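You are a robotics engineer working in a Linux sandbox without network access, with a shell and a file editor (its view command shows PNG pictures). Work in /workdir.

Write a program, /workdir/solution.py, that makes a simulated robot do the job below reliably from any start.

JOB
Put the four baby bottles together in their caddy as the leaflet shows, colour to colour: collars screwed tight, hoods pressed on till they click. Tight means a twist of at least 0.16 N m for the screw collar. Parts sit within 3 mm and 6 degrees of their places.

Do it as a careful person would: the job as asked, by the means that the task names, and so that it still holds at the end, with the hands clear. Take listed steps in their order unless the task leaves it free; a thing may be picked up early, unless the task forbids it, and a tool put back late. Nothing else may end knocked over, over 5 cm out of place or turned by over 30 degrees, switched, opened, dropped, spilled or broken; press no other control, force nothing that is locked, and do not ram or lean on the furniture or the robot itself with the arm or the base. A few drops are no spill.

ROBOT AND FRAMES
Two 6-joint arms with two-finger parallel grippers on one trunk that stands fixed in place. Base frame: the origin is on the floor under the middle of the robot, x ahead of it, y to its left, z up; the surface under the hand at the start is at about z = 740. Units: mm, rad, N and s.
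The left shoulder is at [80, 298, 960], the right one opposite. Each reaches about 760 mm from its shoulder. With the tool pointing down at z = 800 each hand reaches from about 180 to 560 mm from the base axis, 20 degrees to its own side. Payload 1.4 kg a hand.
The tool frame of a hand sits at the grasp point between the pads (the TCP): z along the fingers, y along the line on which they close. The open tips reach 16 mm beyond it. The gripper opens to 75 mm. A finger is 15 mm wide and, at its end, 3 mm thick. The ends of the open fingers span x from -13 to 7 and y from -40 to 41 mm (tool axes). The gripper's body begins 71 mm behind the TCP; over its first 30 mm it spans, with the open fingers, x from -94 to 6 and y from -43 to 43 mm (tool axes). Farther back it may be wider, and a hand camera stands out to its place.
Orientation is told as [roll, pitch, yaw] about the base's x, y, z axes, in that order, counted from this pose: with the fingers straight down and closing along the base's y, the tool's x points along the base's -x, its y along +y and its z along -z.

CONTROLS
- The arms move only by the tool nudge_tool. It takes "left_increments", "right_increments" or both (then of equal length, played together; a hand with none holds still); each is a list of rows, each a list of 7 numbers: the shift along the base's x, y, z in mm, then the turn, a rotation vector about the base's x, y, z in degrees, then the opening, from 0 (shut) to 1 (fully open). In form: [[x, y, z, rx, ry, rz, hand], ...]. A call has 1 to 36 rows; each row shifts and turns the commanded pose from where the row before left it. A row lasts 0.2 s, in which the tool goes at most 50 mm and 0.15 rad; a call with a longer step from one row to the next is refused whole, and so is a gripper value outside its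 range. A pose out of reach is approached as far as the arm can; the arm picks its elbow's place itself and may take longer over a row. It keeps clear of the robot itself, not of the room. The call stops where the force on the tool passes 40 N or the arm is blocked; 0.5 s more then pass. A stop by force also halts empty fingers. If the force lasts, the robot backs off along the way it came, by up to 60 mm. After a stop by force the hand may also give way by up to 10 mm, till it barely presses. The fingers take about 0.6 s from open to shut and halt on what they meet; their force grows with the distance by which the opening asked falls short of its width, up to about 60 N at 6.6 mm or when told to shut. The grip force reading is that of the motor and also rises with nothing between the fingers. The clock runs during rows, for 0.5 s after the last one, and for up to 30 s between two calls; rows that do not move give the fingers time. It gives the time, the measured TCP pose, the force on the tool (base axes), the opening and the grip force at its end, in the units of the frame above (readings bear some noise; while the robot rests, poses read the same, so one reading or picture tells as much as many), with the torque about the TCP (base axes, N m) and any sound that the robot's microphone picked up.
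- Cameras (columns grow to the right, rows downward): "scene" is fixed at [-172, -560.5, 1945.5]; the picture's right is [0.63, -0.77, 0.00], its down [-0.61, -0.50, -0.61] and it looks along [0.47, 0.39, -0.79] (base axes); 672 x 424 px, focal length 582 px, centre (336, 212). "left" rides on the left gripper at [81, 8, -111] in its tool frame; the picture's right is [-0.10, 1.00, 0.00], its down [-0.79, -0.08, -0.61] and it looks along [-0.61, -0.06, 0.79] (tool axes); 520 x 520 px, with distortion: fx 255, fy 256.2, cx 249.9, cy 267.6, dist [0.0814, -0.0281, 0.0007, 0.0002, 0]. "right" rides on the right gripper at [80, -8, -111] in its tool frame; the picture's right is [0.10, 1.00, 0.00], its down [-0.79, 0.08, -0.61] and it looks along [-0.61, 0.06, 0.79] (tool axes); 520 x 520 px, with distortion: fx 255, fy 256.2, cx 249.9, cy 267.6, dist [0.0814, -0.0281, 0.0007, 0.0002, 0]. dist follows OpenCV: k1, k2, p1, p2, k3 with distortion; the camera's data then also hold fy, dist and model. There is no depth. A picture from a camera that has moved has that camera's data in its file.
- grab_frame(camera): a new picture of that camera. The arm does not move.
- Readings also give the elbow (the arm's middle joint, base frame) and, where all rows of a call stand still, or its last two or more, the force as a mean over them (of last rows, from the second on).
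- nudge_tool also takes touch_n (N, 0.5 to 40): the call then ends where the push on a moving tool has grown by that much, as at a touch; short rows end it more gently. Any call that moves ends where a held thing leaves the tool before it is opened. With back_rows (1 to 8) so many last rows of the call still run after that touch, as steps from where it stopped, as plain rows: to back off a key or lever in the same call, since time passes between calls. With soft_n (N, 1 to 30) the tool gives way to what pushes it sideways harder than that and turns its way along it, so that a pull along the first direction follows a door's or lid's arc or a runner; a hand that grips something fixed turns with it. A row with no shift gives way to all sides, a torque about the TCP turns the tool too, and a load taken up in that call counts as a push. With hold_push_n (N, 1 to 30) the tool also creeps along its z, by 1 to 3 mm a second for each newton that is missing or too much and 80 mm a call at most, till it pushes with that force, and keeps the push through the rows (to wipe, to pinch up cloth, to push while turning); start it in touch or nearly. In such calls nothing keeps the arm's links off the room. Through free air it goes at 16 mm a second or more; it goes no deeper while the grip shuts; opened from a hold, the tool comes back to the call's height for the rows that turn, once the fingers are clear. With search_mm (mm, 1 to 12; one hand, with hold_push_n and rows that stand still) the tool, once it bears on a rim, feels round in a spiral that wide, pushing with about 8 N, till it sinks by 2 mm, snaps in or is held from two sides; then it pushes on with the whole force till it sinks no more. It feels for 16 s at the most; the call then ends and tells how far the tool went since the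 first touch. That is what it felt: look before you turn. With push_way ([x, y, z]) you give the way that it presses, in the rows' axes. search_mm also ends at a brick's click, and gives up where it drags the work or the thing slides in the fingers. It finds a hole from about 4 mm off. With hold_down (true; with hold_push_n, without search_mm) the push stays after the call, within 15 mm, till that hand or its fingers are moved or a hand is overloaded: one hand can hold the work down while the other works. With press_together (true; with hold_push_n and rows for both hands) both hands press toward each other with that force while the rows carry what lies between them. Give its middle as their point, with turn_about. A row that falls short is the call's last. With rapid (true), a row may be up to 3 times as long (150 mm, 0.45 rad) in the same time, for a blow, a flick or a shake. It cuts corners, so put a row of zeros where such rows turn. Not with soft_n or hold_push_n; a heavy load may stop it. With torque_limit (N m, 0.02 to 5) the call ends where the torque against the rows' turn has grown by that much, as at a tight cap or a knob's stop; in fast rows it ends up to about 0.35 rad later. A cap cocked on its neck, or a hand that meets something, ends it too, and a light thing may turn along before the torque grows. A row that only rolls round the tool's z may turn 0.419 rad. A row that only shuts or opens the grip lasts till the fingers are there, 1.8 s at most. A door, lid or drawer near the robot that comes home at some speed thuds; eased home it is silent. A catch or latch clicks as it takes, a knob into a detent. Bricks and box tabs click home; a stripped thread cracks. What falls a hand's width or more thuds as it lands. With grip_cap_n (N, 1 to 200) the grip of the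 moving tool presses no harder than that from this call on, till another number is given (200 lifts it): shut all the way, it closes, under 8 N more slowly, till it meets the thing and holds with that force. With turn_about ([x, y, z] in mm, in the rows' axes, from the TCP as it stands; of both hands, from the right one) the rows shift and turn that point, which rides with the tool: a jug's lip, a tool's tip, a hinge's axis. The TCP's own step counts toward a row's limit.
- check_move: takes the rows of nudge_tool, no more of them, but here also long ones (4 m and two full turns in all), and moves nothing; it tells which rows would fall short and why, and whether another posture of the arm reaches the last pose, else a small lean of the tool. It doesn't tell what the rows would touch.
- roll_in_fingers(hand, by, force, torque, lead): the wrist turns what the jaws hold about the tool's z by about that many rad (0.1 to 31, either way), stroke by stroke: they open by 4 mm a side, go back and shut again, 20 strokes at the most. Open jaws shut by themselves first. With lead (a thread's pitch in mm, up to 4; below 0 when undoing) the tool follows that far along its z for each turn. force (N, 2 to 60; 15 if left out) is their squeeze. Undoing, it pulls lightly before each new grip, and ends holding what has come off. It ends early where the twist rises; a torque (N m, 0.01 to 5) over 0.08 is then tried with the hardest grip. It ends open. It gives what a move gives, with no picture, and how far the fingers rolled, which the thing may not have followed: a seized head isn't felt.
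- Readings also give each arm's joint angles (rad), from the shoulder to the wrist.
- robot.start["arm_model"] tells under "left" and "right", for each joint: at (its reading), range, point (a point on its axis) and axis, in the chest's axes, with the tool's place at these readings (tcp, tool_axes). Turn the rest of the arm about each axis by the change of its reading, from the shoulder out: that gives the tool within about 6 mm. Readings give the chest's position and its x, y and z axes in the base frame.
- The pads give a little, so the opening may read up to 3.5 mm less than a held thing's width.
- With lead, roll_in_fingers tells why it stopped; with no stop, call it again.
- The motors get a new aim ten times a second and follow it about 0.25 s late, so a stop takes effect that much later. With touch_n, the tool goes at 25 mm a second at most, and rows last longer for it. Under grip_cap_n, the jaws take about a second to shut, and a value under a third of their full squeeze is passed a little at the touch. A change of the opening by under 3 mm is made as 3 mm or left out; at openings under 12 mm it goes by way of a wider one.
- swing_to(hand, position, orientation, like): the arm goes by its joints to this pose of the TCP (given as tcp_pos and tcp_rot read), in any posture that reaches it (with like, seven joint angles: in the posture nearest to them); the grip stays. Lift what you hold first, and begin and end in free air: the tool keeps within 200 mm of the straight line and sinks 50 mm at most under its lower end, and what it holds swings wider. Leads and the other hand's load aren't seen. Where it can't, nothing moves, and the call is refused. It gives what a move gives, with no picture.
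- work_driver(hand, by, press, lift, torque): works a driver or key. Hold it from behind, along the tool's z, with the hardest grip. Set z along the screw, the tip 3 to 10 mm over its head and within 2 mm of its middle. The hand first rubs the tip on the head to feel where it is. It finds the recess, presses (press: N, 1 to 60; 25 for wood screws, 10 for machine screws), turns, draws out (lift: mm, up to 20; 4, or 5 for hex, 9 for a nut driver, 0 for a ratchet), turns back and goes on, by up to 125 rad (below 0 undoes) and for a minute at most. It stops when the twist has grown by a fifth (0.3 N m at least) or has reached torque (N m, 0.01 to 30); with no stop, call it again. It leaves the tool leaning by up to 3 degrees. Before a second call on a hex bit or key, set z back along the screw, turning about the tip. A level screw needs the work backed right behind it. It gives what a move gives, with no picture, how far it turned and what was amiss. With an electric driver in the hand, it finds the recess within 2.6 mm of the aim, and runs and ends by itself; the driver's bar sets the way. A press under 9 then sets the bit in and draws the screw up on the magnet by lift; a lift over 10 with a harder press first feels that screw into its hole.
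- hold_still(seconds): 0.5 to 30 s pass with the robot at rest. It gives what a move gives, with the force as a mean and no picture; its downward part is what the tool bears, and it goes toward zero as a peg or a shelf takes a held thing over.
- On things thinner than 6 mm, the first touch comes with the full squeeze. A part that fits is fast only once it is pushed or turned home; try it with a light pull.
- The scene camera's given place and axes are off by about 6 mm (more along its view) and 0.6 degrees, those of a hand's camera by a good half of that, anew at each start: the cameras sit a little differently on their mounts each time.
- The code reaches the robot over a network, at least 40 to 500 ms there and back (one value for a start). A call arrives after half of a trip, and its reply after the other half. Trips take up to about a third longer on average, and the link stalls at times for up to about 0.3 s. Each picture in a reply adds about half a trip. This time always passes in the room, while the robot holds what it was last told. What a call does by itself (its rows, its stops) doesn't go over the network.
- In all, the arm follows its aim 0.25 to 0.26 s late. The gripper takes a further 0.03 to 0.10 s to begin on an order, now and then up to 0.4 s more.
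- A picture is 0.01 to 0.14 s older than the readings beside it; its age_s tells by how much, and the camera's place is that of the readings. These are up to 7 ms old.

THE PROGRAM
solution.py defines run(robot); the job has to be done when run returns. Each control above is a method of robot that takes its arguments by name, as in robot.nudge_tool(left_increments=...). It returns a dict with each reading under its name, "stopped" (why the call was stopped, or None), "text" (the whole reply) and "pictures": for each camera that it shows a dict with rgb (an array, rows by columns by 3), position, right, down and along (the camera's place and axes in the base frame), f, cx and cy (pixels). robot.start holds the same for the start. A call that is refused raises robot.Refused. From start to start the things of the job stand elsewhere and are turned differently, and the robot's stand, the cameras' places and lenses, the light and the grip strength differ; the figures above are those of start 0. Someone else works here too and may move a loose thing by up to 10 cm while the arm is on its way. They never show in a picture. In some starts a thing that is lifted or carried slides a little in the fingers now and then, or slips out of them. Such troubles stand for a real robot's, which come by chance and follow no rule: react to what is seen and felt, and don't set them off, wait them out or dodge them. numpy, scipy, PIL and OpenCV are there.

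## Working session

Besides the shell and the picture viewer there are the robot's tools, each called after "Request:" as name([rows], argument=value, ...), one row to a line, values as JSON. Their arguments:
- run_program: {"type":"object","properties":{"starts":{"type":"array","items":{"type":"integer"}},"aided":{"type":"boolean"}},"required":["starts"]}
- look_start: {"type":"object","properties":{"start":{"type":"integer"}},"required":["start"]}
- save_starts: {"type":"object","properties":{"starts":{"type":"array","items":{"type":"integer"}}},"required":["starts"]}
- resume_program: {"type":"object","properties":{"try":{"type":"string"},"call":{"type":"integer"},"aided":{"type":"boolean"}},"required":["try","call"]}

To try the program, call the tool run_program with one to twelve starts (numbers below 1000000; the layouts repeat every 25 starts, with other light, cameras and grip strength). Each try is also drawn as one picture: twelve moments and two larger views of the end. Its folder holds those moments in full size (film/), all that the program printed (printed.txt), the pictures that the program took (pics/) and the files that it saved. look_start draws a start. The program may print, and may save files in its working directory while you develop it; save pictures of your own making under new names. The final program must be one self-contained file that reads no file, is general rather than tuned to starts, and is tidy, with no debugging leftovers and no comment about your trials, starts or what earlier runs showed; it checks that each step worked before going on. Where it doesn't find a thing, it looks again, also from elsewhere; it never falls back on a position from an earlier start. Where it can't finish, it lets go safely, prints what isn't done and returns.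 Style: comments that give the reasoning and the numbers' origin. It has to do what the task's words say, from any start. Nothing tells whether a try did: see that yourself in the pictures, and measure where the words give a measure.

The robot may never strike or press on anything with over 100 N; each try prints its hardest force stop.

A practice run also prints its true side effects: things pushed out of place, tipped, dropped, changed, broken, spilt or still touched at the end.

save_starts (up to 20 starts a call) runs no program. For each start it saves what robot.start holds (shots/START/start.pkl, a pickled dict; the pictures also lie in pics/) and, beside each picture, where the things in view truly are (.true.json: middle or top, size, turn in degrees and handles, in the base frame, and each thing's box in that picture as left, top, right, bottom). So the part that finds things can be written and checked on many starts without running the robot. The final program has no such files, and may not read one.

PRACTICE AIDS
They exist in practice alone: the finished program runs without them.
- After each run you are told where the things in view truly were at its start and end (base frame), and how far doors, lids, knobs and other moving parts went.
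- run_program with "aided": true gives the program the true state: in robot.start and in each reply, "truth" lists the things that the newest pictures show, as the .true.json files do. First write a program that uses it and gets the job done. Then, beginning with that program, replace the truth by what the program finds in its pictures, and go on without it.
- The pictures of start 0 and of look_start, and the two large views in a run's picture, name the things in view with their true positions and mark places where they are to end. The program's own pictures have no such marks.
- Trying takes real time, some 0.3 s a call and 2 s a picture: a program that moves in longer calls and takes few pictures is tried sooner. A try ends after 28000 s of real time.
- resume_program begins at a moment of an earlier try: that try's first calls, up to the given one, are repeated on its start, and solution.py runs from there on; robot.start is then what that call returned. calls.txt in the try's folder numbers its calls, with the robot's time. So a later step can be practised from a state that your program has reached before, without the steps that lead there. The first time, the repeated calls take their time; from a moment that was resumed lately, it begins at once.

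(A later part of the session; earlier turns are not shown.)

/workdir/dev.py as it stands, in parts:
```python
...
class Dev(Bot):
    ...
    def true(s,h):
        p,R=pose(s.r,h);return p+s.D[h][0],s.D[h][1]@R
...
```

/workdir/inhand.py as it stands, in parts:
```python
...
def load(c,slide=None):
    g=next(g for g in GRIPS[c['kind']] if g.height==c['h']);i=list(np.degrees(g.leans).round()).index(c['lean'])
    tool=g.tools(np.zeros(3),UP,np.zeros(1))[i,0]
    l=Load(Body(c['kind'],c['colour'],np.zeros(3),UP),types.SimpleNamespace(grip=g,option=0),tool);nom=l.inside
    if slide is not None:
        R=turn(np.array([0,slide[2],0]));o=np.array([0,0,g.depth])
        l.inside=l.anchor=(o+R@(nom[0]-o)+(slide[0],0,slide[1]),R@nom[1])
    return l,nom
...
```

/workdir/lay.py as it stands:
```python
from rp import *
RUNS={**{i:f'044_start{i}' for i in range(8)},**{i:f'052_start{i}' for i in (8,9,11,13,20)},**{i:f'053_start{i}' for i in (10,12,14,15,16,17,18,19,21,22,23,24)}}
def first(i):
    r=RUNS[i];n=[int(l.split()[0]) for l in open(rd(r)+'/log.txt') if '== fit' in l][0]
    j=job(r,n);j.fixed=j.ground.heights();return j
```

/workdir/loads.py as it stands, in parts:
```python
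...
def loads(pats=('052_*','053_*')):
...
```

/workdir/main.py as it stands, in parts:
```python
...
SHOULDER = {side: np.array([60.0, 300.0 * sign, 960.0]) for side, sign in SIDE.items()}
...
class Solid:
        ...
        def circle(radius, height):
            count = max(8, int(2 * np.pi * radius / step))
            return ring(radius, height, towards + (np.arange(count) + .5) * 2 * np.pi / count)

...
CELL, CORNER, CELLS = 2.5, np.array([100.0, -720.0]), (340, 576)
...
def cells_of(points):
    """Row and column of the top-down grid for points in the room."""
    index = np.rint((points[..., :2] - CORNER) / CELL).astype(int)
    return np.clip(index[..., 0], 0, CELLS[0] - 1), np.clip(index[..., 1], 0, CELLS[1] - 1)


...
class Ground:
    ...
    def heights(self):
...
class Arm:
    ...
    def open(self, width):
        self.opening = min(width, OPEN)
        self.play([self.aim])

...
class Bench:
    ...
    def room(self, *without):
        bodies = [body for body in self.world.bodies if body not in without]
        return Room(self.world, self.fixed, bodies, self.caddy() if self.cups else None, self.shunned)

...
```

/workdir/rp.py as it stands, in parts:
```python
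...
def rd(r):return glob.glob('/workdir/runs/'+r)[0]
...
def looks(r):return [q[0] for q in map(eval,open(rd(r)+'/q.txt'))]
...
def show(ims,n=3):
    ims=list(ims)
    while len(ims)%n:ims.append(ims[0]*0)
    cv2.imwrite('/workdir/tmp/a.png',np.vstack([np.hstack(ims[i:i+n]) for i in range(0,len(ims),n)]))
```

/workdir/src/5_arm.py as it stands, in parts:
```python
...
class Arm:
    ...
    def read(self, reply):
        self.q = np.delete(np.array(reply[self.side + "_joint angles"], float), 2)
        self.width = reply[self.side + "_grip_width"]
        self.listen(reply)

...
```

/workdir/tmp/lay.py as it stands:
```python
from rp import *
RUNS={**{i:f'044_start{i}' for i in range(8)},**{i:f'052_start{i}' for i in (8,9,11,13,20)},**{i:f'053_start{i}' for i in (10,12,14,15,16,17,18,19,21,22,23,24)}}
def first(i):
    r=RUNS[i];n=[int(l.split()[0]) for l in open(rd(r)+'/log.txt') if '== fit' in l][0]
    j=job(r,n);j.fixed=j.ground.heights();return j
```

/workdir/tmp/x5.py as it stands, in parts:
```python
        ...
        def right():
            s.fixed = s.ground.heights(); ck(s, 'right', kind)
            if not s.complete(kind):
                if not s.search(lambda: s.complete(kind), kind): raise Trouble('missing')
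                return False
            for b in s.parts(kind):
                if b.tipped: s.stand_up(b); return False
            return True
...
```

```bash
cd /workdir && cat src/8_job.py
```

```text
# --------------------------------------------------------------------------- the job

CUP = Grip(13, (-24, 66), 75, 64.2, 50)
HANDLE = Grip(62, (36, 72), 75, 53.5, 50)           # a bottle in its cup, by the clear part and past all that is on it
HOOK = Grip(-7.5, (-114, -66, 66, 114), 0, 0, 10, 16, fits=False)   # the shut fingers' tip, about a level axis
BAND = Grip(3, (-24, 48), 68, 52.5, 60)             # the collar's knurled band
TIPS = Grip(50.4, (-12, 48), 0, 0, 10, 16)          # shut fingers 3 mm over the hood's flat top
CLOCKWISE = -np.radians(np.arange(0, 360, 4))
TIGHT, CLICKED = 89.5, 100.5                        # heights over the bottle's foot of a collar and a hood that are home
TWIST = .17                                         # N m; the job asks for 0.16
PITCH = 3.8                                         # mm; the collar sinks by 5.5 mm on its way
RUN_DOWN = 600                                      # degrees; a collar goes down its thread in some 525
STEPS = ("bottle", "vent", "teat", "collar", "hood")


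class Stroke:
    """A turn of a collar by one arm, in one lean, while it presses down."""

    def __init__(self, choices, lean, spins, press):
        self.side, self.lean, self.spins, self.press = choices.side, lean, spins, press
        self.backs, self.degrees = choices.back[lean, spins], 4 * (len(spins) - 1)

    def tools(self, collar):
        return BAND.tools(collar.position, UP, CLOCKWISE[self.spins])[self.lean]


class Job(Bench):
    """The leaflet's steps."""

    def __init__(self, robot):
        super().__init__(robot)
        self.done = {colour: [] for colour in COLOURS}

    def open_seats(self, kind):
        return [colour for colour in COLOURS if kind not in self.done[colour]]

    def parts(self, kind):
        """One loose part for each open seat of this kind, as far as they are known."""
        if kind in ("vent", "teat"):
            return self.loose(kind)[:len(self.open_seats(kind))]
        return [body for colour in self.open_seats(kind) for body in self.loose(kind, colour)[:1]]

    def complete(self, *kinds):
        return all(len(self.parts(kind)) == len(self.open_seats(kind)) for kind in kinds)

    def attempt(self, step, *arguments, tries=20):
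        """Repeat a step till it says that it is done.  A move that goes well counts as a quarter of a try."""
        self.shunned.clear()
        while tries > 0:
            try:
                self.planned = None
                self.recover()
                if step(*arguments):
                    return
                tries -= .25
            except (Trouble, self.robot.Refused) as trouble:
                print(f"Trying again: {trouble}.")
                tries -= 1
                # Where no plan was found at all, those that went wrong before get another chance.
                self.shunned[:] = [] if self.planned is None else self.shunned + [self.planned]
        raise Trouble("too many tries went wrong")

    def find_all(self):
        self.search(lambda: self.complete("cup", *STEPS), least=3)
        if not self.complete("cup"):
            raise Trouble("the caddy was not found")
        self.cups.update({cup.colour: cup for cup in self.parts("cup")})
        for body in [b for b in self.world.bodies if b.kind == "cup" and b not in self.cups.values()]:
            self.world.remove(body)
        self.home = self.caddy()
        footprint(plate_of(self.home), self.ground.plates)
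        self.fixed = self.ground.heights()
        return True

    # ---- the caddy

    def at_home(self, caddy, slack=0):
        """The job lets a thing end 5 cm and 30 degrees from its place; the slack takes up half of the margin."""
        distance, angle = gap(caddy, self.home)
        return (distance < 42.5 + 3.5 * slack) & (angle < np.radians(24.5 + 2.5 * slack))

    def caddy_move(self):
        """A slide that brings the cups near enough to press on, and the parts that stand in its way.

        A bottle spins in its cup unless it is pressed down with some 24 N, which an arm gives up to
        550 mm from its shoulder.  A slide that has to be undone at the end is the last resort.
        """
        caddy, cups = self.caddy(), np.array([cup.position for cup in self.cups.values()])
        goals = np.array([caddy] + [pose(about(2, angle) @ self.home[:3, :3], self.home[:3, 3] + (x, y, 0))
                                    for x in range(-150, 1, 6) for y in range(-42, 43, 6)
                                    for angle in np.radians(np.arange(-24, 25, 2))])
        moved = apply(goals @ inverse(caddy), cups)
        far = np.min([norm(moved[..., :2] - shoulder[:2]) for shoulder in SHOULDER.values()], 0).max(1)
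        slide = norm(moved - cups).max(1)
        stays = np.arange(len(goals)) == 0
        cost = (np.maximum(far[:, None] - (500, 535, 548), 0) @ (1, 2, 6) + .1 * slide + 20 * ~stays
                + 60 * ~self.at_home(goals, stays) + np.maximum(gap(goals, self.home)[0] - 45, 0))
        fixed = distance_to(self.fixed > 0)
        others = {b: b.points() for b in self.world.bodies if b not in self.stacks()}
        rim = np.vstack([np.linspace(a, b, 12) for a, b in zip(CORNERS, np.roll(CORNERS, 1, 0))]) * PLATE
        best = cost[0], caddy, []
        for index in np.argsort(cost):
            if cost[index] >= best[0]:
                break
            way = between(caddy, goals[index], 4)
            if fixed[cells_of(apply(way, rim))].min() < min(10, fixed[cells_of(apply(caddy, rim))].min()):
                continue
            blockers = [b for b, points in others.items()
                        if (abs(apply(inverse(way), points)[..., :2]) < PLATE[:2] + 8).all(-1).any()]
            total = cost[index] + sum(3 if b.kind == "bottle" else 8 for b in blockers)
            if total < best[0]:
                best = total, goals[index], blockers
        return best[1:]

    def bring_caddy(self):
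        """One move towards having the caddy near enough.  True once no move is worth it."""
        goal, blockers = self.caddy_move()
        if blockers:
            swept = footprint(np.vstack([plate_of(self.caddy()), plate_of(goal)]))
            self.set_aside(min(blockers, key=lambda body: self.source(body).cost.min()), widened(swept, 12))
            return False
        return np.array_equal(goal, self.caddy()) or not self.slide_caddy(goal)

    def return_caddy(self):
        if self.at_home(self.caddy(), 1):
            return True
        if not self.slide_caddy(between(self.caddy(), self.home, 3)[1]):
            raise Trouble("the caddy cannot be put back")
        return False

    def slide_caddy(self, goal):
        """Slide the caddy by an empty cup, which turns it too, or else by a bottle near its middle.  False if neither can."""
        caddy, offers = self.caddy(), []
        after = self.room(*self.stacks())
        for cup in self.cups.values():
            motion, before, outer = goal @ inverse(caddy), self.room(cup), norm(cup.position - caddy[:3, 3])
            end, grip, extra = apply(motion, cup.position[None])[0], CUP, outer / 60
            if cup.kind == "bottle":
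                motion, grip, extra = pose(np.eye(3), end - cup.position), HANDLE, 10 + outer / 8 - norm(end - cup.position) / 10
            for side in SIDE:
                here = Choices(self.world, before, side, grip, cup.position, UP)
                there = Choices(self.world, after, side, grip, end, UP, spins=SPINS + turn_of(motion[:3, :3])[2])
                cost = here.cost + there.cost + extra
                best = np.unravel_index(cost.argmin(), cost.shape)
                offers.append((cost[best], side, cup, grip, motion, here.tools[best], here.back[best], there.back[best]))
        cost, side, cup, grip, motion, tool, back, away = min(offers, key=lambda offer: offer[0])
        if cost == np.inf:
            return False
        arm = self.use(side)
        arm.opening = grip.opening
        self.approach(arm, cup, tool, back)
        arm.shut(grip.force)
        if abs(arm.width - grip.width) > 4:
            raise Trouble("the caddy is not in the fingers")
        start = arm.tool
        try:
            arm.line(motion @ start, 4)
        finally:
            moved = arm.tool @ inverse(start)
            level = about(2, turn_of(moved[:3, :3])[2])
            shift = (apply(moved, cup.position[None])[0] - level @ cup.position) * (1, 1, 0)
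            self.world.move(self.stacks(), pose(level, shift), spread(4, 0, 0, .03 if grip is CUP else .15))
        arm.relax()
        arm.open(grip.opening)
        arm.back = away
        arm.leave()
        self.find_caddy()
        return True

    # ---- the parts

    def seat(self, kind, colour, *without):
        base, (height, rise, _, _) = self.cups[colour], SEATS[kind]
        room = self.room(*self.beneath(base.position), *self.lying_on(kind, colour), *without)
        return Station(self.world, room, GRIPS[kind], base.position + height * UP, UP, [rise / 2 * UP, (rise + 6) * UP], base)

    def lying_on(self, kind, colour):
        place = self.cups[colour].position + SEATS[kind].height * UP
        return [b for b in self.loose(kind) if norm(b.position - place) < 20]

    def seated(self, body, colour):
        """Whether a part is on its seat.  Level and low enough, it is round or in the part below, which centres it."""
        off = body.position - self.cups[colour].position - SEATS[body.kind].height * UP
        lowest = -8 if body.kind == "collar" else -3.5
        return norm(off[:2]) < 4.5 and lowest < off[2] < 2.3 and body.axis[2] > np.cos(np.radians(5))

    def merge(self, body, colour, height):
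        """From now on the part is one body with its bottle.  What it hides is no longer looked for."""
        self.done[colour].append(body.kind)
        if body.kind == "bottle":
            self.world.remove(self.cups[colour])
            body.placed, self.cups[colour] = True, body
            body.layers.append(("cup", colour, -height))
            return
        self.world.remove(body)
        hidden, stack = {"teat": "vent", "hood": "teat"}.get(body.kind), self.cups[colour]
        stack.layers = [layer for layer in stack.layers if layer[0] != hidden] + [(body.kind, body.colour, height)]

    def fit(self, kind):
        """One move towards having a part of this kind on each bottle.  True once all four are there."""
        self.fixed = self.ground.heights()
        for colour in self.open_seats(kind):
            for body in self.lying_on(kind, colour):
                if body.seen < 4 and not self.seated(body, colour):
                    self.inspect(body.position, kind)
                if body not in self.world.bodies:
                    return False
                if self.seated(body, colour) or kind == "hood" and (kind, colour) in self.snapped:
                    finish = {"collar": self.screw, "hood": self.click}.get(kind)
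                    if self.caddy_ready or not finish:
                        self.merge(body, colour, finish(body) if finish else SEATS[kind].height)
                        return False
        colours = self.open_seats(kind)
        if not colours:
            return True
        if self.complete(kind):                     # a later part that the map lacks could be run into
            self.search(lambda: self.complete(*STEPS), most=4)
        if not self.complete(kind):
            if not self.search(lambda: self.complete(kind), kind):
                raise Trouble(f"a {kind} is missing")
            return False
        if not self.caddy_ready:
            self.caddy_ready = self.bring_caddy()
            return False
        bodies = self.parts(kind)
        for body in bodies:
            if body.tipped:
                self.stand_up(body)
                return False
        sources, seats = [self.source(body) for body in bodies], [self.seat(kind, colour) for colour in colours]
        fitting = np.array([[body.colour in (colour, "blue", "tan") and self.lying_on(kind, colour) in ([], [body])
                             for colour in colours] for body in bodies])
        for stops in ([], None):
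            if stops is None:
                stops = self.stops(bodies[0])
            ways = [[cheapest(source, [seat], stops) for seat in seats] for source in sources]
            costs = np.array([[way[0] for way in row] for row in ways])
            pairs = zip(*linear_sum_assignment(np.where(fitting, np.minimum(costs, 60 if stops else 3 * RELAY), 1000)))
            row, column = min(pairs, key=lambda pair: costs[pair])
            if costs[row, column] < 2 * RELAY:
                break
        if costs[row, column] == np.inf:
            self.make_room(bodies[row], colours[column], stops)
        else:
            self.carry(bodies[row], sources[row], ways[row][column][1])
        return False

    def make_room(self, body, colour, stops):
        """No grip brings a part: set aside a neighbour that is in the way, draw the part nearer, or look again."""
        def cost(*without):
            return cheapest(self.source(body, *without), [self.seat(body.kind, colour, *without)], stops)[0]

        places = np.array([body.position, self.cups[colour].position])
        others = {b: norm((places - b.position)[:, :2]).min() for b in self.world.bodies
                  if b is not body and not b.placed and b.seen >= 2}
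        others = {b: distance / 50 + self.source(b).cost.min() for b, distance in others.items() if distance < 160}
        if cost(*(b for b in others if others[b] < np.inf)) < np.inf:
            self.set_aside(min(others, key=lambda b: others[b] + min(cost(b), 30)),
                           distance_to(footprint(places[:1]) | footprint(places[1:])) < 130)
        elif not (body.kind == "collar" and body.upright and self.drag(body)):
            self.inspect(body.position, body.kind)
            raise Trouble(f"there is no way to bring the {body.colour} {body.kind}")

    def drag(self, collar):
        """Draw a collar nearer with a fingertip in its hole.  False if there is no way.

        To reach farther than a grip can, the hand has to lie so flat that its camera must be at the side.
        """
        room, offers = self.room(collar), []
        for side, shoulder in SHOULDER.items():
            inward = unit((shoulder - collar.position) * (1, 1, 0))
            for way in about(2, np.radians(np.arange(-45, 46, 15))) @ inward:
                for shift in np.outer((50, 75, 100), way):
                    if room.distance(collar.position + np.linspace(0, 1, 9)[:, None] * shift).min() < RADIUS["collar"]:
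                        continue
                    # 8 mm over the table the tip is 9 mm deep in the hole.
                    choices = Choices(self.world, room, side, HOOK, collar.position + 8 * UP, cross(way, UP),
                                      [shift / 2, shift], np.radians(np.arange(0, 360, 3)))
                    best = np.unravel_index(choices.cost.argmin(), choices.cost.shape)
                    after = Station(self.world, room, GRIPS["collar"], collar.position + shift, UP, [20 * UP]).cost.min()
                    offers.append((choices.cost[best] + min(after, 10), side, shift, choices.tools[best], choices.back[best]))
        cost, *way = min(offers, key=lambda offer: offer[0], default=[np.inf])
        if cost == np.inf:
            return False
        side, shift, tool, back = way
        arm = self.use(side)
        arm.opening = 0.0
        arm.line(shifted(self.approach(arm, collar, tool, back), shift + 8 * unit(shift)), 4)
        collar.position = collar.position + shift
        self.world.loosen(collar, collar.rest_spread(8))
        arm.back = STANDOFF * UP
        arm.leave()
        self.look(arm)
        return True

    # ---- screwing and pressing

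    def stroke(self, collar, presses, least, most):
        """The longest clockwise stroke between these degrees, under the first of these presses that allows one."""
        room = self.room(collar, *self.beneath(collar.position))
        sunk = [-6 * UP]                            # the hand sinks under the press
        both_arms = [Choices(self.world, room, side, BAND, collar.position, UP, sunk, CLOCKWISE) for side in SIDE]
        for press in presses:
            offers = []
            for choices in both_arms:
                cost = np.where(most_press(choices.side, choices.q) >= press, choices.cost, np.inf)
                cost = np.where(cost < 5, cost, np.inf)
                for degrees in range(most, least - 1, -12):
                    spins = (np.arange(len(CLOCKWISE))[:, None] + np.arange(degrees // 4 + 1)) % len(CLOCKWISE)
                    total = 12 * cost[:, spins].mean(2) - degrees
                    lean, first = np.unravel_index(total.argmin(), total.shape)
                    offers.append((total[lean, first], choices, lean, spins[first]))
            total, choices, lean, spins = min(offers, key=lambda offer: offer[0])
            if total < np.inf:
                return Stroke(choices, lean, spins, press)
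        raise Trouble(f"no arm can turn the {collar.colour} collar")

    def twist(self, arm, collar, stroke, **options):
        """Shut, press, turn and let go.  Gives why the turn stopped, if it did."""
        tools = stroke.tools(collar)
        arm.settle(tools[0], step=4)
        arm.shut(BAND.force)
        if abs(arm.width - BAND.width) > 2.5:
            raise Trouble(f"the {collar.colour} collar is not rightly in the fingers")
        path = arm.joints(tools @ inverse(tools[0]) @ arm.tool)
        arm.must(arm.follow([arm.q] * 4, np.linspace(0, stroke.press, 5)[1:]))
        stop = arm.follow(path[1:], stroke.press, **options)
        if not stop:
            arm.follow([arm.q] * 3, np.linspace(stroke.press, 0, 4)[1:])
            arm.relax()
        arm.open(BAND.opening)
        arm.back = stroke.backs[gap(tools, arm.tool)[1].argmin()]
        bottle = self.cups[collar.colour]
        collar.turned += stroke.degrees * (not stop)
        height = (collar.position - bottle.position) @ bottle.axis - PITCH * stroke.degrees / 360
        self.world.loosen(bottle, spread(1, 0, 0))
        self.world.attach(collar, bottle, max(height, TIGHT), spread(.5, 1.2, .01))
        return stop

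    def begin(self, collar, stroke):
        arm = self.use(stroke.side)
        arm.opening = BAND.opening
        self.approach(arm, collar, stroke.tools(collar)[0], stroke.backs[0])
        return arm

    def rewind(self, arm, collar, stroke):
        """Take the open fingers back round the collar."""
        tools = stroke.tools(collar)
        arm.must(arm.follow(arm.joints(tools[gap(tools, arm.tool)[1].argmin()::-2])))
        arm.back = stroke.backs[0]
        self.look(arm)

    def screw(self, collar):
        """Run the collar down and tighten it.

        The bottle turns along in its cup at about 0.0085 N m for each newton of press.  So 24 N
        leave the collar at 0.2 N m, and no stroke can strip the thread.
        """
        if collar.turned < RUN_DOWN:
            stroke = self.stroke(collar, (12,), 36, 180)
            arm = self.begin(collar, stroke)
            while True:
                arm.must(self.twist(arm, collar, stroke))
                if collar.turned >= RUN_DOWN:
                    break
                self.rewind(arm, collar, stroke)
            arm.leave()
        stroke = self.stroke(collar, (28, 26, 24, 22, 20), 36, 60)
        arm, tight = self.begin(collar, stroke), False
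        for count in range(6):                      # two strokes to tighten, then others to feel that it holds
            if count:
                self.rewind(arm, collar, stroke)
            stop = self.twist(arm, collar, stroke, **({"torque_limit": TWIST} if count > 1 else {}))
            tight = "torque" in (stop or "")
            if tight:
                break
            arm.must(stop)
        arm.leave()
        self.look(arm)
        if not tight:
            raise Trouble(f"the {collar.colour} collar does not get tight")
        return TIGHT

    def click(self, hood):
        """Press the hood with the shut fingers till it is heard to snap on, which takes some 18 N."""
        room, offers = self.room(hood, *self.beneath(hood.position)), []
        for side in SIDE:
            choices = Choices(self.world, room, side, TIPS, hood.position, UP)
            press = np.minimum(np.nan_to_num(most_press(side, choices.q)), 28)
            best = np.unravel_index((choices.cost - press).argmin(), press.shape)
            offers.append((choices.cost[best] - press[best], side, press[best], choices.tools[best], choices.back[best]))
        cost, side, press, tool, back = min(offers, key=lambda offer: offer[0])
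        if cost == np.inf:
            raise Trouble(f"no arm can press the {hood.colour} hood")
        arm = self.use(side)
        arm.opening = 0.0
        tool = self.approach(arm, hood, tool, back)
        arm.line(shifted(tool, -4.5 * UP), 2)
        arm.follow([arm.q] * 12, np.linspace(0, press, 13)[1:])
        arm.follow([arm.q] * 3, np.linspace(press, 0, 4)[1:])
        arm.leave()
        self.world.loosen(hood, spread(1, 1.5, .01))
        self.look(arm)
        if arm.handled not in self.snapped:
            raise Trouble(f"the {hood.colour} hood did not click")
        return CLICKED

    def work(self):
        self.survey()
        self.attempt(self.find_all, tries=2)
        for kind in STEPS:
            self.attempt(self.fit, kind)
        self.attempt(self.return_caddy, tries=4)

    def withdraw(self):
        for arm in self.arms.values():
            arm.park(self.room())
        return True


def run(robot):
    job = Job(robot)
    for task in job.work, lambda: job.attempt(job.withdraw, tries=4):   # done or not, the hands end empty and clear
        try:
            task()
        except Trouble as trouble:
            print(f"Giving up: {trouble}.")
    for colour in COLOURS:
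        missing = [kind for kind in STEPS if kind not in job.done[colour]]
        if missing:
            print(f"Not done on the {colour} bottle: {', '.join(missing)}.")
```

```bash
cd /workdir && cat rp.py | head -60 && cat > tmp/k1.py <<'EOF'
from lay import *
import json,glob
# top views of marginal layouts
ims=[]
for i in (16,17,18,19,21,22,23,4):
    j=first(i);room=j.room()
    h=room.heights.copy()
    im=cv2.applyColorMap(np.clip(h.astype(int)*2,0,255).astype(np.uint8),cv2.COLORMAP_VIRIDIS);im[~j.ground.table]=(80,80,80)
    for b in j.world.bodies:
        if b.kind in('vent','teat'):
            r,c=cells_of(b.position);cv2.circle(im,(int(c),int(r)),3,(0,0,255) if b.kind=='vent' else (0,200,255),-1)
    for s in SHOULDER.values():
        cv2.circle(im,(int((s[1]-CORNER[1])/CELL),int((s[0]-CORNER[0])/CELL)),int(600/CELL),(255,255,255),1)
    im=im[::-1,::-1][30:310,40:536].copy();cv2.putText(im,str(i),(5,25),0,.8,(255,255,255),2);ims.append(im)
cv2.imwrite('tmp/a.png',np.vstack([np.hstack(ims[k:k+3]+[0*ims[0]]*(3-len(ims[k:k+3]))) for k in (0,3,6)]))
EOF
./py tmp/k1.py
```

```text
import sys,glob,json,time;sys.path.insert(0,'/workdir')
import devmain as M
from devmain import *
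np.set_printoptions(precision=2,suppress=True,linewidth=170)
def rd(r):return glob.glob('/workdir/runs/'+r)[0]
def job(r,n):
    return restore(max(f for f in glob.glob(rd(r)+'/ck*.pk') if int(f[-7:-3])<=n))
def picfile(d,n):
    G=[int(l.split()[0]) for l in open(d+'/calls.txt') if 'grab_frame' in l]
    F=sorted((f for f in glob.glob(d+'/pics/*.png') if not f.split('/')[-1].startswith('000_')),key=lambda f:int(f.split('/')[-1].split('_')[0]))
    return F[G.index(n)-len(G)]
def shot(r,n,j=None):
    d=rd(r);Q={q[0]:q for q in map(eval,open(d+'/q.txt'))};_,h,q,w=Q[n][:4]
    f=picfile(d,n);p=json.load(open(f[:-3]+'json'));p['rgb']=cv2.imread(f)[:,:,::-1];v=View(p)
    if j:v.hide_fingers(j.world.mounts[h],w)
    return h,np.array(q),w,v
def looks(r):return [q[0] for q in map(eval,open(rd(r)+'/q.txt'))]
def zoom(v,S,al=None,f=4,half=70,reach=3):
    c=v.project(S[0].middle[None])[0];al=al or S
    A=np.array([[f,0,f*(half-c[0])],[0,f,f*(half-c[1])]],np.float32)
    im=cv2.warpAffine(np.clip(v.image*1.2,0,255).astype(np.uint8)[:,:,::-1],A,(2*half*f,2*half*f),flags=cv2.INTER_CUBIC)
    for s in S:
        if s.colour:
            p,n=open_outline(v,s,al)
            if not len(p):continue
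            o,_=find_edges(v,s.colour,p,n,reach)
            for x,e in zip(v.project(p),o):cv2.circle(im,tuple(np.rint(A@np.r_[x,1]).astype(int)),1,(0,0,255) if e!=e else (255,255,255) if abs(e)<1.1 else (0,255,255),-1)
    return im
def show(ims,n=3):
    ims=list(ims)
    while len(ims)%n:ims.append(ims[0]*0)
    cv2.imwrite('/workdir/tmp/a.png',np.vstack([np.hstack(ims[i:i+n]) for i in range(0,len(ims),n)]))
```

View /workdir/tmp/a.png

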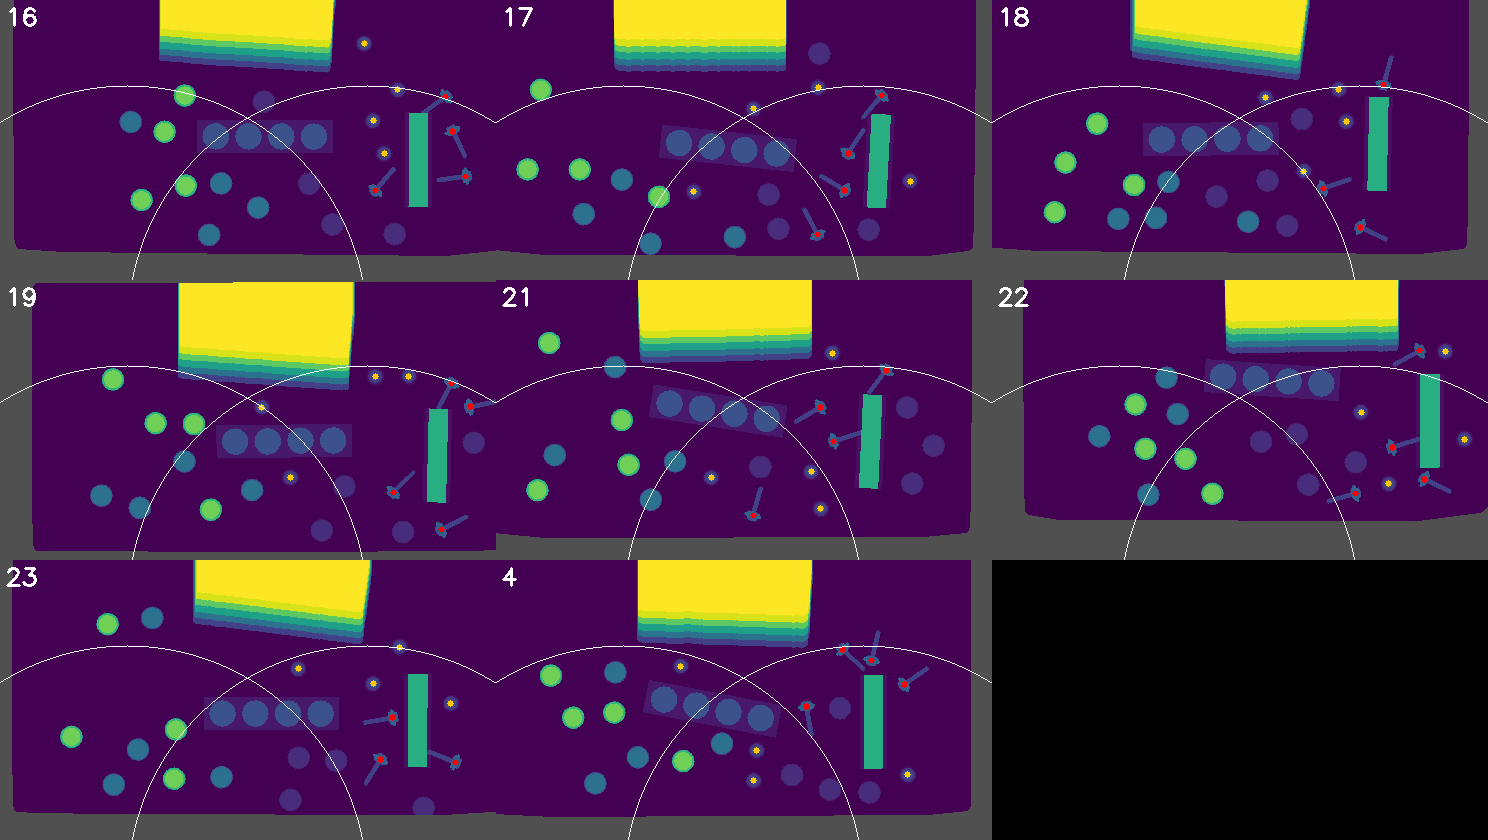

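```bash
cd /workdir && cat mont.py | head -20; python3 - <<'EOF'
import json
t=json.load(open('shots/18/pics/000_scene.true.json'))
t=t if isinstance(t,list) else t.get('things',t)
for x in t:
    if 'rack' in json.dumps(x):print(x)
EOF
grep -n "rack" src/2_vision.py src/3_map.py | head -20; ./py -c "
from rp import *
print(looks('053_start18')[:60])"
```

```text
import sys,cv2,glob,numpy as np
# mont.py RUN cols n1 n2 ... (annotated looks; suffix r = raw picture)
d=glob.glob('/workdir/runs/'+sys.argv[1])[0];n=int(sys.argv[2]);ims=[]
for f in sys.argv[3:]:
    if f.endswith('r'):
        from rp import picfile;g=picfile(d,int(f[:-1]));im=cv2.resize(cv2.convertScaleAbs(cv2.imread(g)[:348],alpha=1.2),(780,522),interpolation=cv2.INTER_CUBIC)
    else: im=cv2.imread(d+'/v%04d.jpg'%int(f))
    if n>2: im=cv2.resize(im,None,fx=2/n,fy=2/n,interpolation=cv2.INTER_AREA)
    ims.append(im)
while len(ims)%n:ims.append(ims[0]*0)
cv2.imwrite('/workdir/tmp/a.png',np.vstack([np.hstack(ims[i:i+n]) for i in range(0,len(ims),n)]))
src/2_vision.py:54:        self.in_rack = None                         # the camera's pose in the drying rack's axes, if that is known
src/2_vision.py:111:    def behind_rack(self, points):
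src/2_vision.py:112:        """Which points are hidden by the rack's top plate or by one of its two end walls."""
src/2_vision.py:114:        if self.in_rack is not None:
src/2_vision.py:115:            eye, rays = self.in_rack[:3, 3], points @ self.in_rack[:3, :3].T
src/2_vision.py:278:    keep = view.shows(view.project(points)) & (points[:, 2] > 20) & ~view.behind_rack(points)
src/3_map.py:44:        """An upright vent's tube is inside the rack or a bottle."""
src/3_map.py:58:        """The share of the part that lies in the picture, and neither behind the fingers nor behind the rack."""
src/3_map.py:60:        return np.mean(view.shows(view.project(points)) & (points[:, 2] > 20) & ~view.behind_rack(points))
src/3_map.py:263:        self.track(side, q, view, list(in_hand), astray)
src/3_map.py:265:            self.track(side, q, view, list(in_hand))
src/3_map.py:278:    def track(self, side, q, view, in_hand, astray=None):
[39, 41, 43, 46, 48, 51, 54, 56, 59, 61, 63, 66, 68, 70, 72, 75, 77, 79, 82, 84, 86, 88, 91, 93, 101, 103, 106, 109, 111, 113, 115, 117, 120, 127, 130, 132, 134, 136, 139, 141, 144, 148, 153, 155, 157, 159, 162, 165, 167, 171, 174, 179, 181, 183, 185, 187, 190, 192, 195, 197]
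```

```bash
cd /workdir && grep -o '"name": "[^"]*"' shots/18/pics/*.true.json | sort | uniq -c | head -30; ls runs/053_start18/pics | head -24 | tr '\n' ' '; cat > tmp/k2.py <<'EOF'
from rp import *
d=rd('053_start18');F=sorted(glob.glob(d+'/pics/*right.png'))[1:9]
show([cv2.convertScaleAbs(cv2.imread(f)[:380],alpha=1.15) for f in F[:6]],3)
EOF
./py tmp/k2.py; sed -n 105,128p src/2_vision.py
```

```text
      4 shots/18/pics/000_left.true.json:"name": "baby bottle"
      1 shots/18/pics/000_left.true.json:"name": "bottle caddy"
      1 shots/18/pics/000_left.true.json:"name": "bottle hood"
      2 shots/18/pics/000_left.true.json:"name": "screw collar"
      4 shots/18/pics/000_left.true.json:"name": "teat"
      4 shots/18/pics/000_left.true.json:"name": "vent tube"
      4 shots/18/pics/000_right.true.json:"name": "baby bottle"
      1 shots/18/pics/000_right.true.json:"name": "bottle caddy"
      1 shots/18/pics/000_right.true.json:"name": "bottle hood"
      2 shots/18/pics/000_right.true.json:"name": "screw collar"
      4 shots/18/pics/000_right.true.json:"name": "teat"
      4 shots/18/pics/000_right.true.json:"name": "vent tube"
      4 shots/18/pics/000_scene.true.json:"name": "baby bottle"
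      1 shots/18/pics/000_scene.true.json:"name": "bottle caddy"
      1 shots/18/pics/000_scene.true.json:"name": "bottle hood"
      2 shots/18/pics/000_scene.true.json:"name": "screw collar"
      4 shots/18/pics/000_scene.true.json:"name": "teat"
      4 shots/18/pics/000_scene.true.json:"name": "vent tube"
000_left.json 000_left.png 000_right.json 000_right.png 000_scene.json 000_scene.png 006_left.json 006_left.png 008_left.json 008_left.png 011_left.json 011_left.png 013_left.json 013_left.png 016_left.json 016_left.png 018_left.json 018_left.png 021_left.json 021_left.png 023_left.json 023_left.png 027_right.json 027_right.png     def coloured(self, colour, pixels, otherwise):
        """How surely these picture points have a colour (0 to 1), where the picture shows them."""
        shown = self.shows(pixels)
        x, y = np.moveaxis(np.rint(pixels * shown[..., None]).astype(int), -1, 0)
        return np.where(shown, self.soft[colour][y, x], otherwise)

    def behind_rack(self, points):
        """Which points are hidden by the rack's top plate or by one of its two end walls."""
        hidden = np.zeros(len(points), bool)
        if self.in_rack is not None:
            eye, rays = self.in_rack[:3, 3], points @ self.in_rack[:3, :3].T
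            for axis, level in (2, RACK[2] - 2), (0, RACK[0] - 2), (0, 2 - RACK[0]):
                share = (level - eye[axis]) / (rays[:, axis] + 1e-9)
                hidden |= (share > 0) & (share < 1) & (abs(eye + share[:, None] * rays) < RACK + 2).all(1)
        return hidden


def find_mount(side, views, width):
    """Where the camera truly sits on its hand, from the fingers' edges.

    The fingers stand still in the pictures while the room moves, so the mean picture shows
    them sharp and dark against an even ground.
    """
    view = views[0]
```

View /workdir/tmp/a.png

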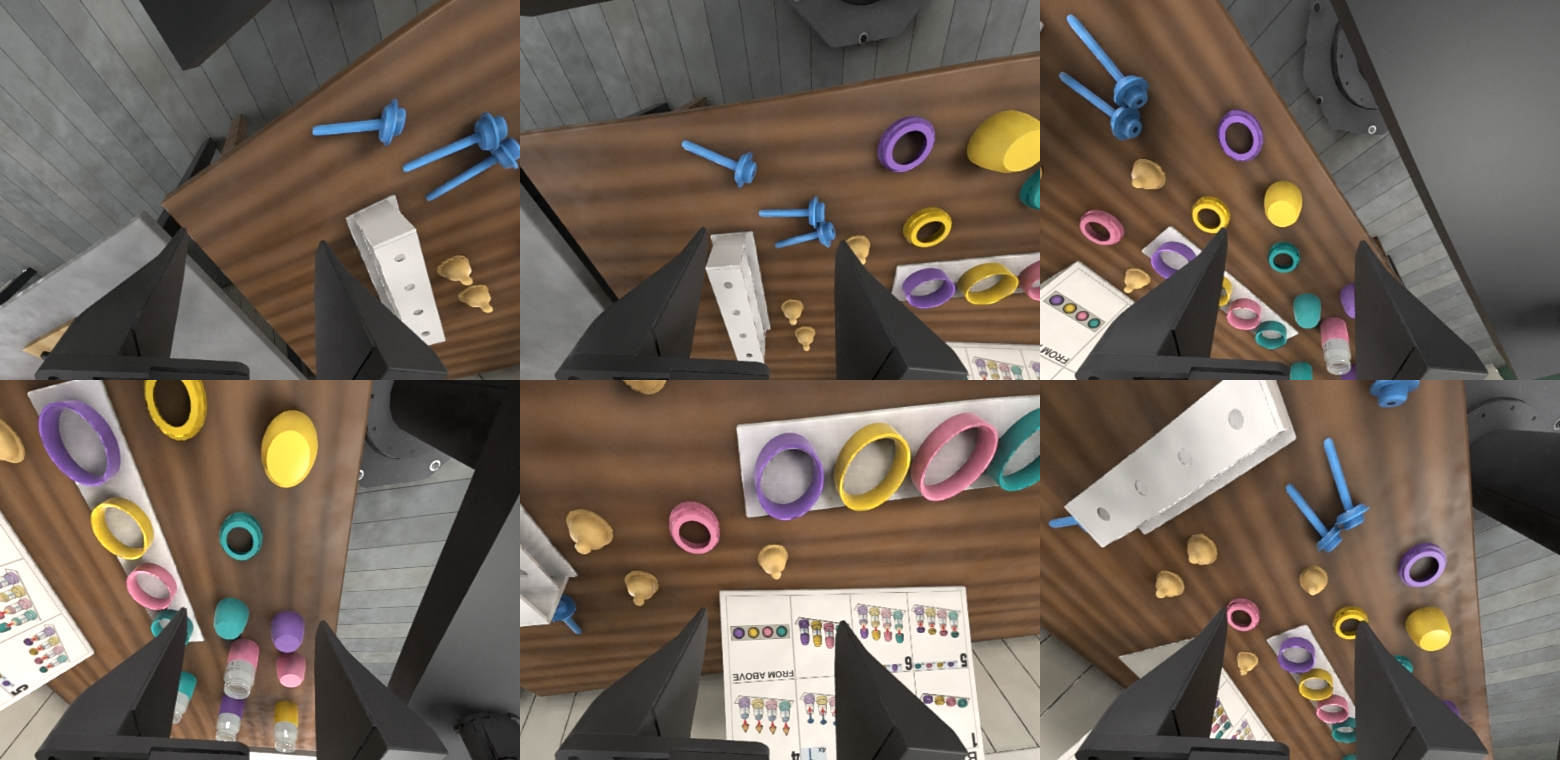

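```bash
cd /workdir && grep -il "rack" runs/*/*.txt 2>/dev/null | head; grep -ih "rack" runs/*/printed.txt runs/*/calls.txt 2>/dev/null | cut -c1-200 | head; ls runs/053_start18 | grep -v '^ck\|^v0' ; python3 - <<'EOF'
import json,glob
for f in glob.glob('shots/*/pics/*.true.json')+glob.glob('start0/pics/*.true.json'):
    s=open(f).read()
    if 'rack' in s:
        t=json.loads(s);print(f,[x for x in t if 'rack' in json.dumps(x)][:1]);break
EOF
cat src/5_arm.py
```

```text
a.txt
calls.txt
film
film.png
log.txt
pics
printed.txt
q.txt
solution.py

# --------------------------------------------------------------------------- moving an arm

# Measured by pressing on the table: each joint is a spring (N m per rad) that stays short of
# its aim by a band of friction (rad).  A call stops as blocked at 0.175 rad off the aim.
STIFFNESS = np.array([80.0, 80, 80, 10, 10, 10])
FRICTION = np.array([2.7, 7.5, 4.5, 4.0, 4.2, 4.0]) / 1000
MOST_BEND = .157
# An aim that rocks ever less leaves each joint in the middle of its band.  The first swing goes up.
ROCKING = np.outer([2.2, -1.9, 1.6, -1.3, 1, -.7, 0], FRICTION * (1, -1, 1, -1, 1, 1))
OPEN = 75.0


class Trouble(Exception):
    """A step did not work out; the job looks at what is there and plans anew."""


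def bend(side, q, press):
    """How far past q the joints have to aim for the tool to press down with this force."""
    return -levers(side, q)[..., 2, :] / 1000 * press / STIFFNESS


def most_press(side, q):
    with np.errstate(divide="ignore"):
        return ((MOST_BEND - FRICTION) / abs(bend(side, q, 1.0))).min(-1)


def margins(q):
    """How far each joint is from the end of its range; below 0 where there is no posture."""
    return np.nan_to_num(np.minimum(q - LOW, HIGH - q), nan=-1)


def between(start, goal, count):
    shares = np.arange(1, count + 1)[:, None] / count
    return pose(turn(shares * turn_of(goal[:3, :3] @ start[:3, :3].T)) @ start[:3, :3],
                start[:3, 3] + shares * (goal[:3, 3] - start[:3, 3]))


def gap(a, b):
    """The distance and the angle between poses."""
    return norm(a[..., :3, 3] - b[..., :3, 3]), norm(turn_of(a[..., :3, :3] @ np.swapaxes(b[..., :3, :3], -1, -2)))


class Arm:
    """One arm, moved in true coordinates as the map has them."""

    def __init__(self, robot, side, world, snapped):
        self.robot, self.side, self.world, self.snapped = robot, side, world, snapped
        self.handled = None                         # the kind and colour of the part that it went for last
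        self.read(robot.start)
        self.aim, self.aim_known = self.q, False    # the posture that the motors are asked for
        self.sag, self.pushed = np.zeros(6), np.zeros(6)
        self.opening, self.load, self.parked = OPEN, None, False
        self.back = None                            # the way out, while the fingers are round something

    def read(self, reply):
        self.q = np.delete(np.array(reply[self.side + "_joint angles"], float), 2)
        self.width = reply[self.side + "_grip_width"]
        self.listen(reply)

    def listen(self, reply):
        if any("heard" in line and "snap" in line for line in reply["text"].splitlines()):
            self.snapped.add(self.handled)

    @property
    def tool(self):
        return self.world.tool(self.side, self.q)

    def play(self, aims, **options):
        """Send the motors through these postures, one to a row.  Gives why it stopped, if it did."""
        aims = np.clip(aims, LOW + (.01, .01, .13, .01, .01, .01), HIGH - .01)
        steps = [self.aim]
        for aim in aims:                            # a row goes 50 mm and 0.15 rad at the most
            distance, angle = gap(*chain(self.side, np.array([steps[-1], aim]))[0])
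            steps += list(np.linspace(steps[-1], aim, 2 + int(max(distance / 45, angle / .135)))[1:])
        tools = chain(self.side, np.array(steps))[0]
        turns = turn_of(tools[1:, :3, :3] @ np.swapaxes(tools[:-1, :3, :3], 1, 2))
        rows = np.c_[np.diff(tools[:, :3, 3], axis=0), np.degrees(turns), np.full(len(turns), self.opening / OPEN)]
        self.parked = False
        for first in range(0, len(rows), 36):
            reply = self.robot.nudge_tool(**{self.side + "_increments": rows[first:first + 36].tolist()}, **options)
            self.read(reply)
            if reply["stopped"] or "out of reach" in reply["text"]:
                # The robot then aims at where the hand is, and no longer where the rows left it.
                self.aim, self.aim_known, self.pushed = self.q, False, np.zeros(6)
                return reply["stopped"] or "out of reach"
            self.aim = steps[min(first + 36, len(rows))]
        return None

    def follow(self, path, press=0.0, **options):
        """Make the joints read along a path, pressing down with `press` (a number, or one for each step)."""
        goal, slack, aims = self.q, self.aim - self.q - self.pushed, []
        for q, force in zip(path, np.broadcast_to(press, len(path))):
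            moving = abs(q - goal) > .0016          # one step of the joints' encoders
            slack = np.where(moving, self.sag + FRICTION * np.sign(q - goal), slack)
            goal, self.pushed = np.where(moving, q, goal), bend(self.side, q, force)
            aims.append(goal + slack + self.pushed)
        return self.play(aims, **options)

    def joints(self, tools):
        path = np.array([self.world.joints(self.side, tool) for tool in tools])
        if (margins(path) < (.01, .01, .12, .01, .01, .01)).any():
            raise Trouble("a place is out of reach")
        return path

    def must(self, stop):
        if stop:
            raise Trouble(f"the {self.side} arm stopped: {stop}")

    def straight(self, goal, step):
        """The postures on a straight way to a pose, `step` mm to a row."""
        distance, angle = gap(self.tool, goal)
        return self.joints(between(self.tool, goal, 1 + int(max(distance / step, angle / .06))))

    def line(self, goal, step=10.0):
        self.must(self.follow(self.straight(goal, step)))

    def near(self, goal, sideways, height):
        error = self.tool[:3, 3] - goal[:3, 3]
        return norm(error[:2]) < sideways and abs(error[2]) < height and gap(self.tool, goal)[1] < .015

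    def settle(self, goal, sideways=1.3, height=1.3, step=8.0):
        """Go to a pose through free air, and try again till the readings agree.  Each try scatters by 0.6 mm."""
        before = np.inf
        for _ in range(5):
            if self.near(goal, sideways, height):
                break
            path = self.straight(goal, step)
            self.must(self.play(np.vstack([path, path[-1] + ROCKING]) + self.sag))
            error = gap(self.tool, goal)[0]
            # In free air each try halves the error, and the shoulder stays within twice its friction.
            if error > max(7, .8 * before) and abs(self.aim - self.q)[:2].max() > 2 * FRICTION[1]:
                self.sag = np.zeros(6)
                self.relax()
                self.must("something is in the way")
            before = error
            sag = self.sag + .5 * (path[-1] - self.q)
            self.sag = np.clip(sag, -.02, .02)
            if (sag != self.sag).any():             # more than any sag: the aim is not where it was thought to be
                self.aim, self.aim_known = self.aim - (sag - self.sag), False

    def leave(self):
        """Draw the fingers off what they are round, as far as the arm can."""
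        back, self.back = self.back, None
        if back is None:
            return
        shifts = np.array([.05, .12, .22, .35, .5, .67, .84, 1])[:, None] * back + 2 * UP
        path = np.array([self.world.joints(self.side, tool) for tool in shifted(self.tool, shifts)])
        path = path[np.cumprod((margins(path) > (.01, .01, .18, .01, .01, .01)).all(1)) > 0]
        if len(path):
            self.follow(path)

    def relax(self):
        """Take the strain out of the arm, so that it does not jump when the fingers open."""
        self.pushed = np.zeros(6)
        self.play([self.q + self.sag])

    def open(self, width):
        self.opening = min(width, OPEN)
        self.play([self.aim])

    def shut(self, force):
        self.opening = 0.0
        self.play([self.aim], grip_cap_n=force)

    def find_aim(self):
        """Rows are steps from the last aim, which is only roughly known at the start and after a stop."""
        tool = chain(self.side, self.q)[0]
        try:
            self.read(self.robot.swing_to(
                hand=self.side, position=tool[:3, 3].tolist(), like=np.insert(self.q, 2, 0).tolist(),
                orientation=Rotation.from_matrix(tool[:3, :3] @ DOWN).as_euler("xyz").tolist()))
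        except self.robot.Refused:
            return
        self.aim, self.aim_known, self.sag = solve_chain(self.side, tool), True, np.zeros(6)

    def route(self, goal, room):
        """Postures from here to the goal: up, across and down, as low as the room allows."""
        load = self.load.body.points(self.load.inside) if self.load else np.zeros((0, 3))
        width = max(self.width, self.opening)
        points = np.vstack([hand_points(self.side, width)[0], load])
        ends = np.array([self.q, goal])
        lowest = apply(self.world.tool(self.side, ends), points)[..., 2].min(1) - TABLE
        best, best_lack = None, np.inf
        for level in (0, 70, 105, 135, 165, 195, 225, 255, 290):
            corners = [ends[0], *(raised(q, max(0, level - low)) for q, low in zip(ends, lowest)), ends[1]]
            path = np.vstack([np.linspace(a, b, 2 + int(abs(b - a).max() / .015)) for a, b in zip(corners, corners[1:])])
            tools = self.world.tool(self.side, path)
            clear = room.clearance(self.side, path, width, load)
            distance, angle = gap(tools[1:], tools[:-1])
            way = np.r_[0, np.cumsum(np.maximum(distance, 290 * np.maximum(angle, abs(np.diff(path, axis=0)).max(1))))]
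            # 25 mm from everything, but for the two ends, which may lie nearer to things.
            wanted = np.minimum.reduce([np.full(len(way), 25), clear[0] - 3 + way / 8, clear[-1] - 3 + (way[-1] - way) / 8])
            lack = (wanted - clear).max()
            if lack < best_lack - 2:
                best, best_lack = (path, way), lack
            if lack <= 0:
                break
        path, way = best
        marks = [0.0]                               # 34 mm to a row, easing in and out
        while marks[-1] < way[-1]:
            marks.append(marks[-1] + min(34, 10 + .6 * marks[-1], 5 + .4 * (way[-1] - marks[-1])))
        return np.stack([np.interp(marks[1:] or marks, way, column) for column in path.T], 1)

    def travel(self, goal, room):
        """Go through free air to a posture."""
        self.must(self.follow(self.route(goal, room)))
        if not self.aim_known:
            self.find_aim()

    def park(self, room):
        """Wait high up at the arm's own side, out of the other's way."""
        if not self.parked:
            self.opening = OPEN
            self.travel(np.array([-.87, .05, 1.7, 1.25, np.pi / 2, 0]), room)
            self.parked = True
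```

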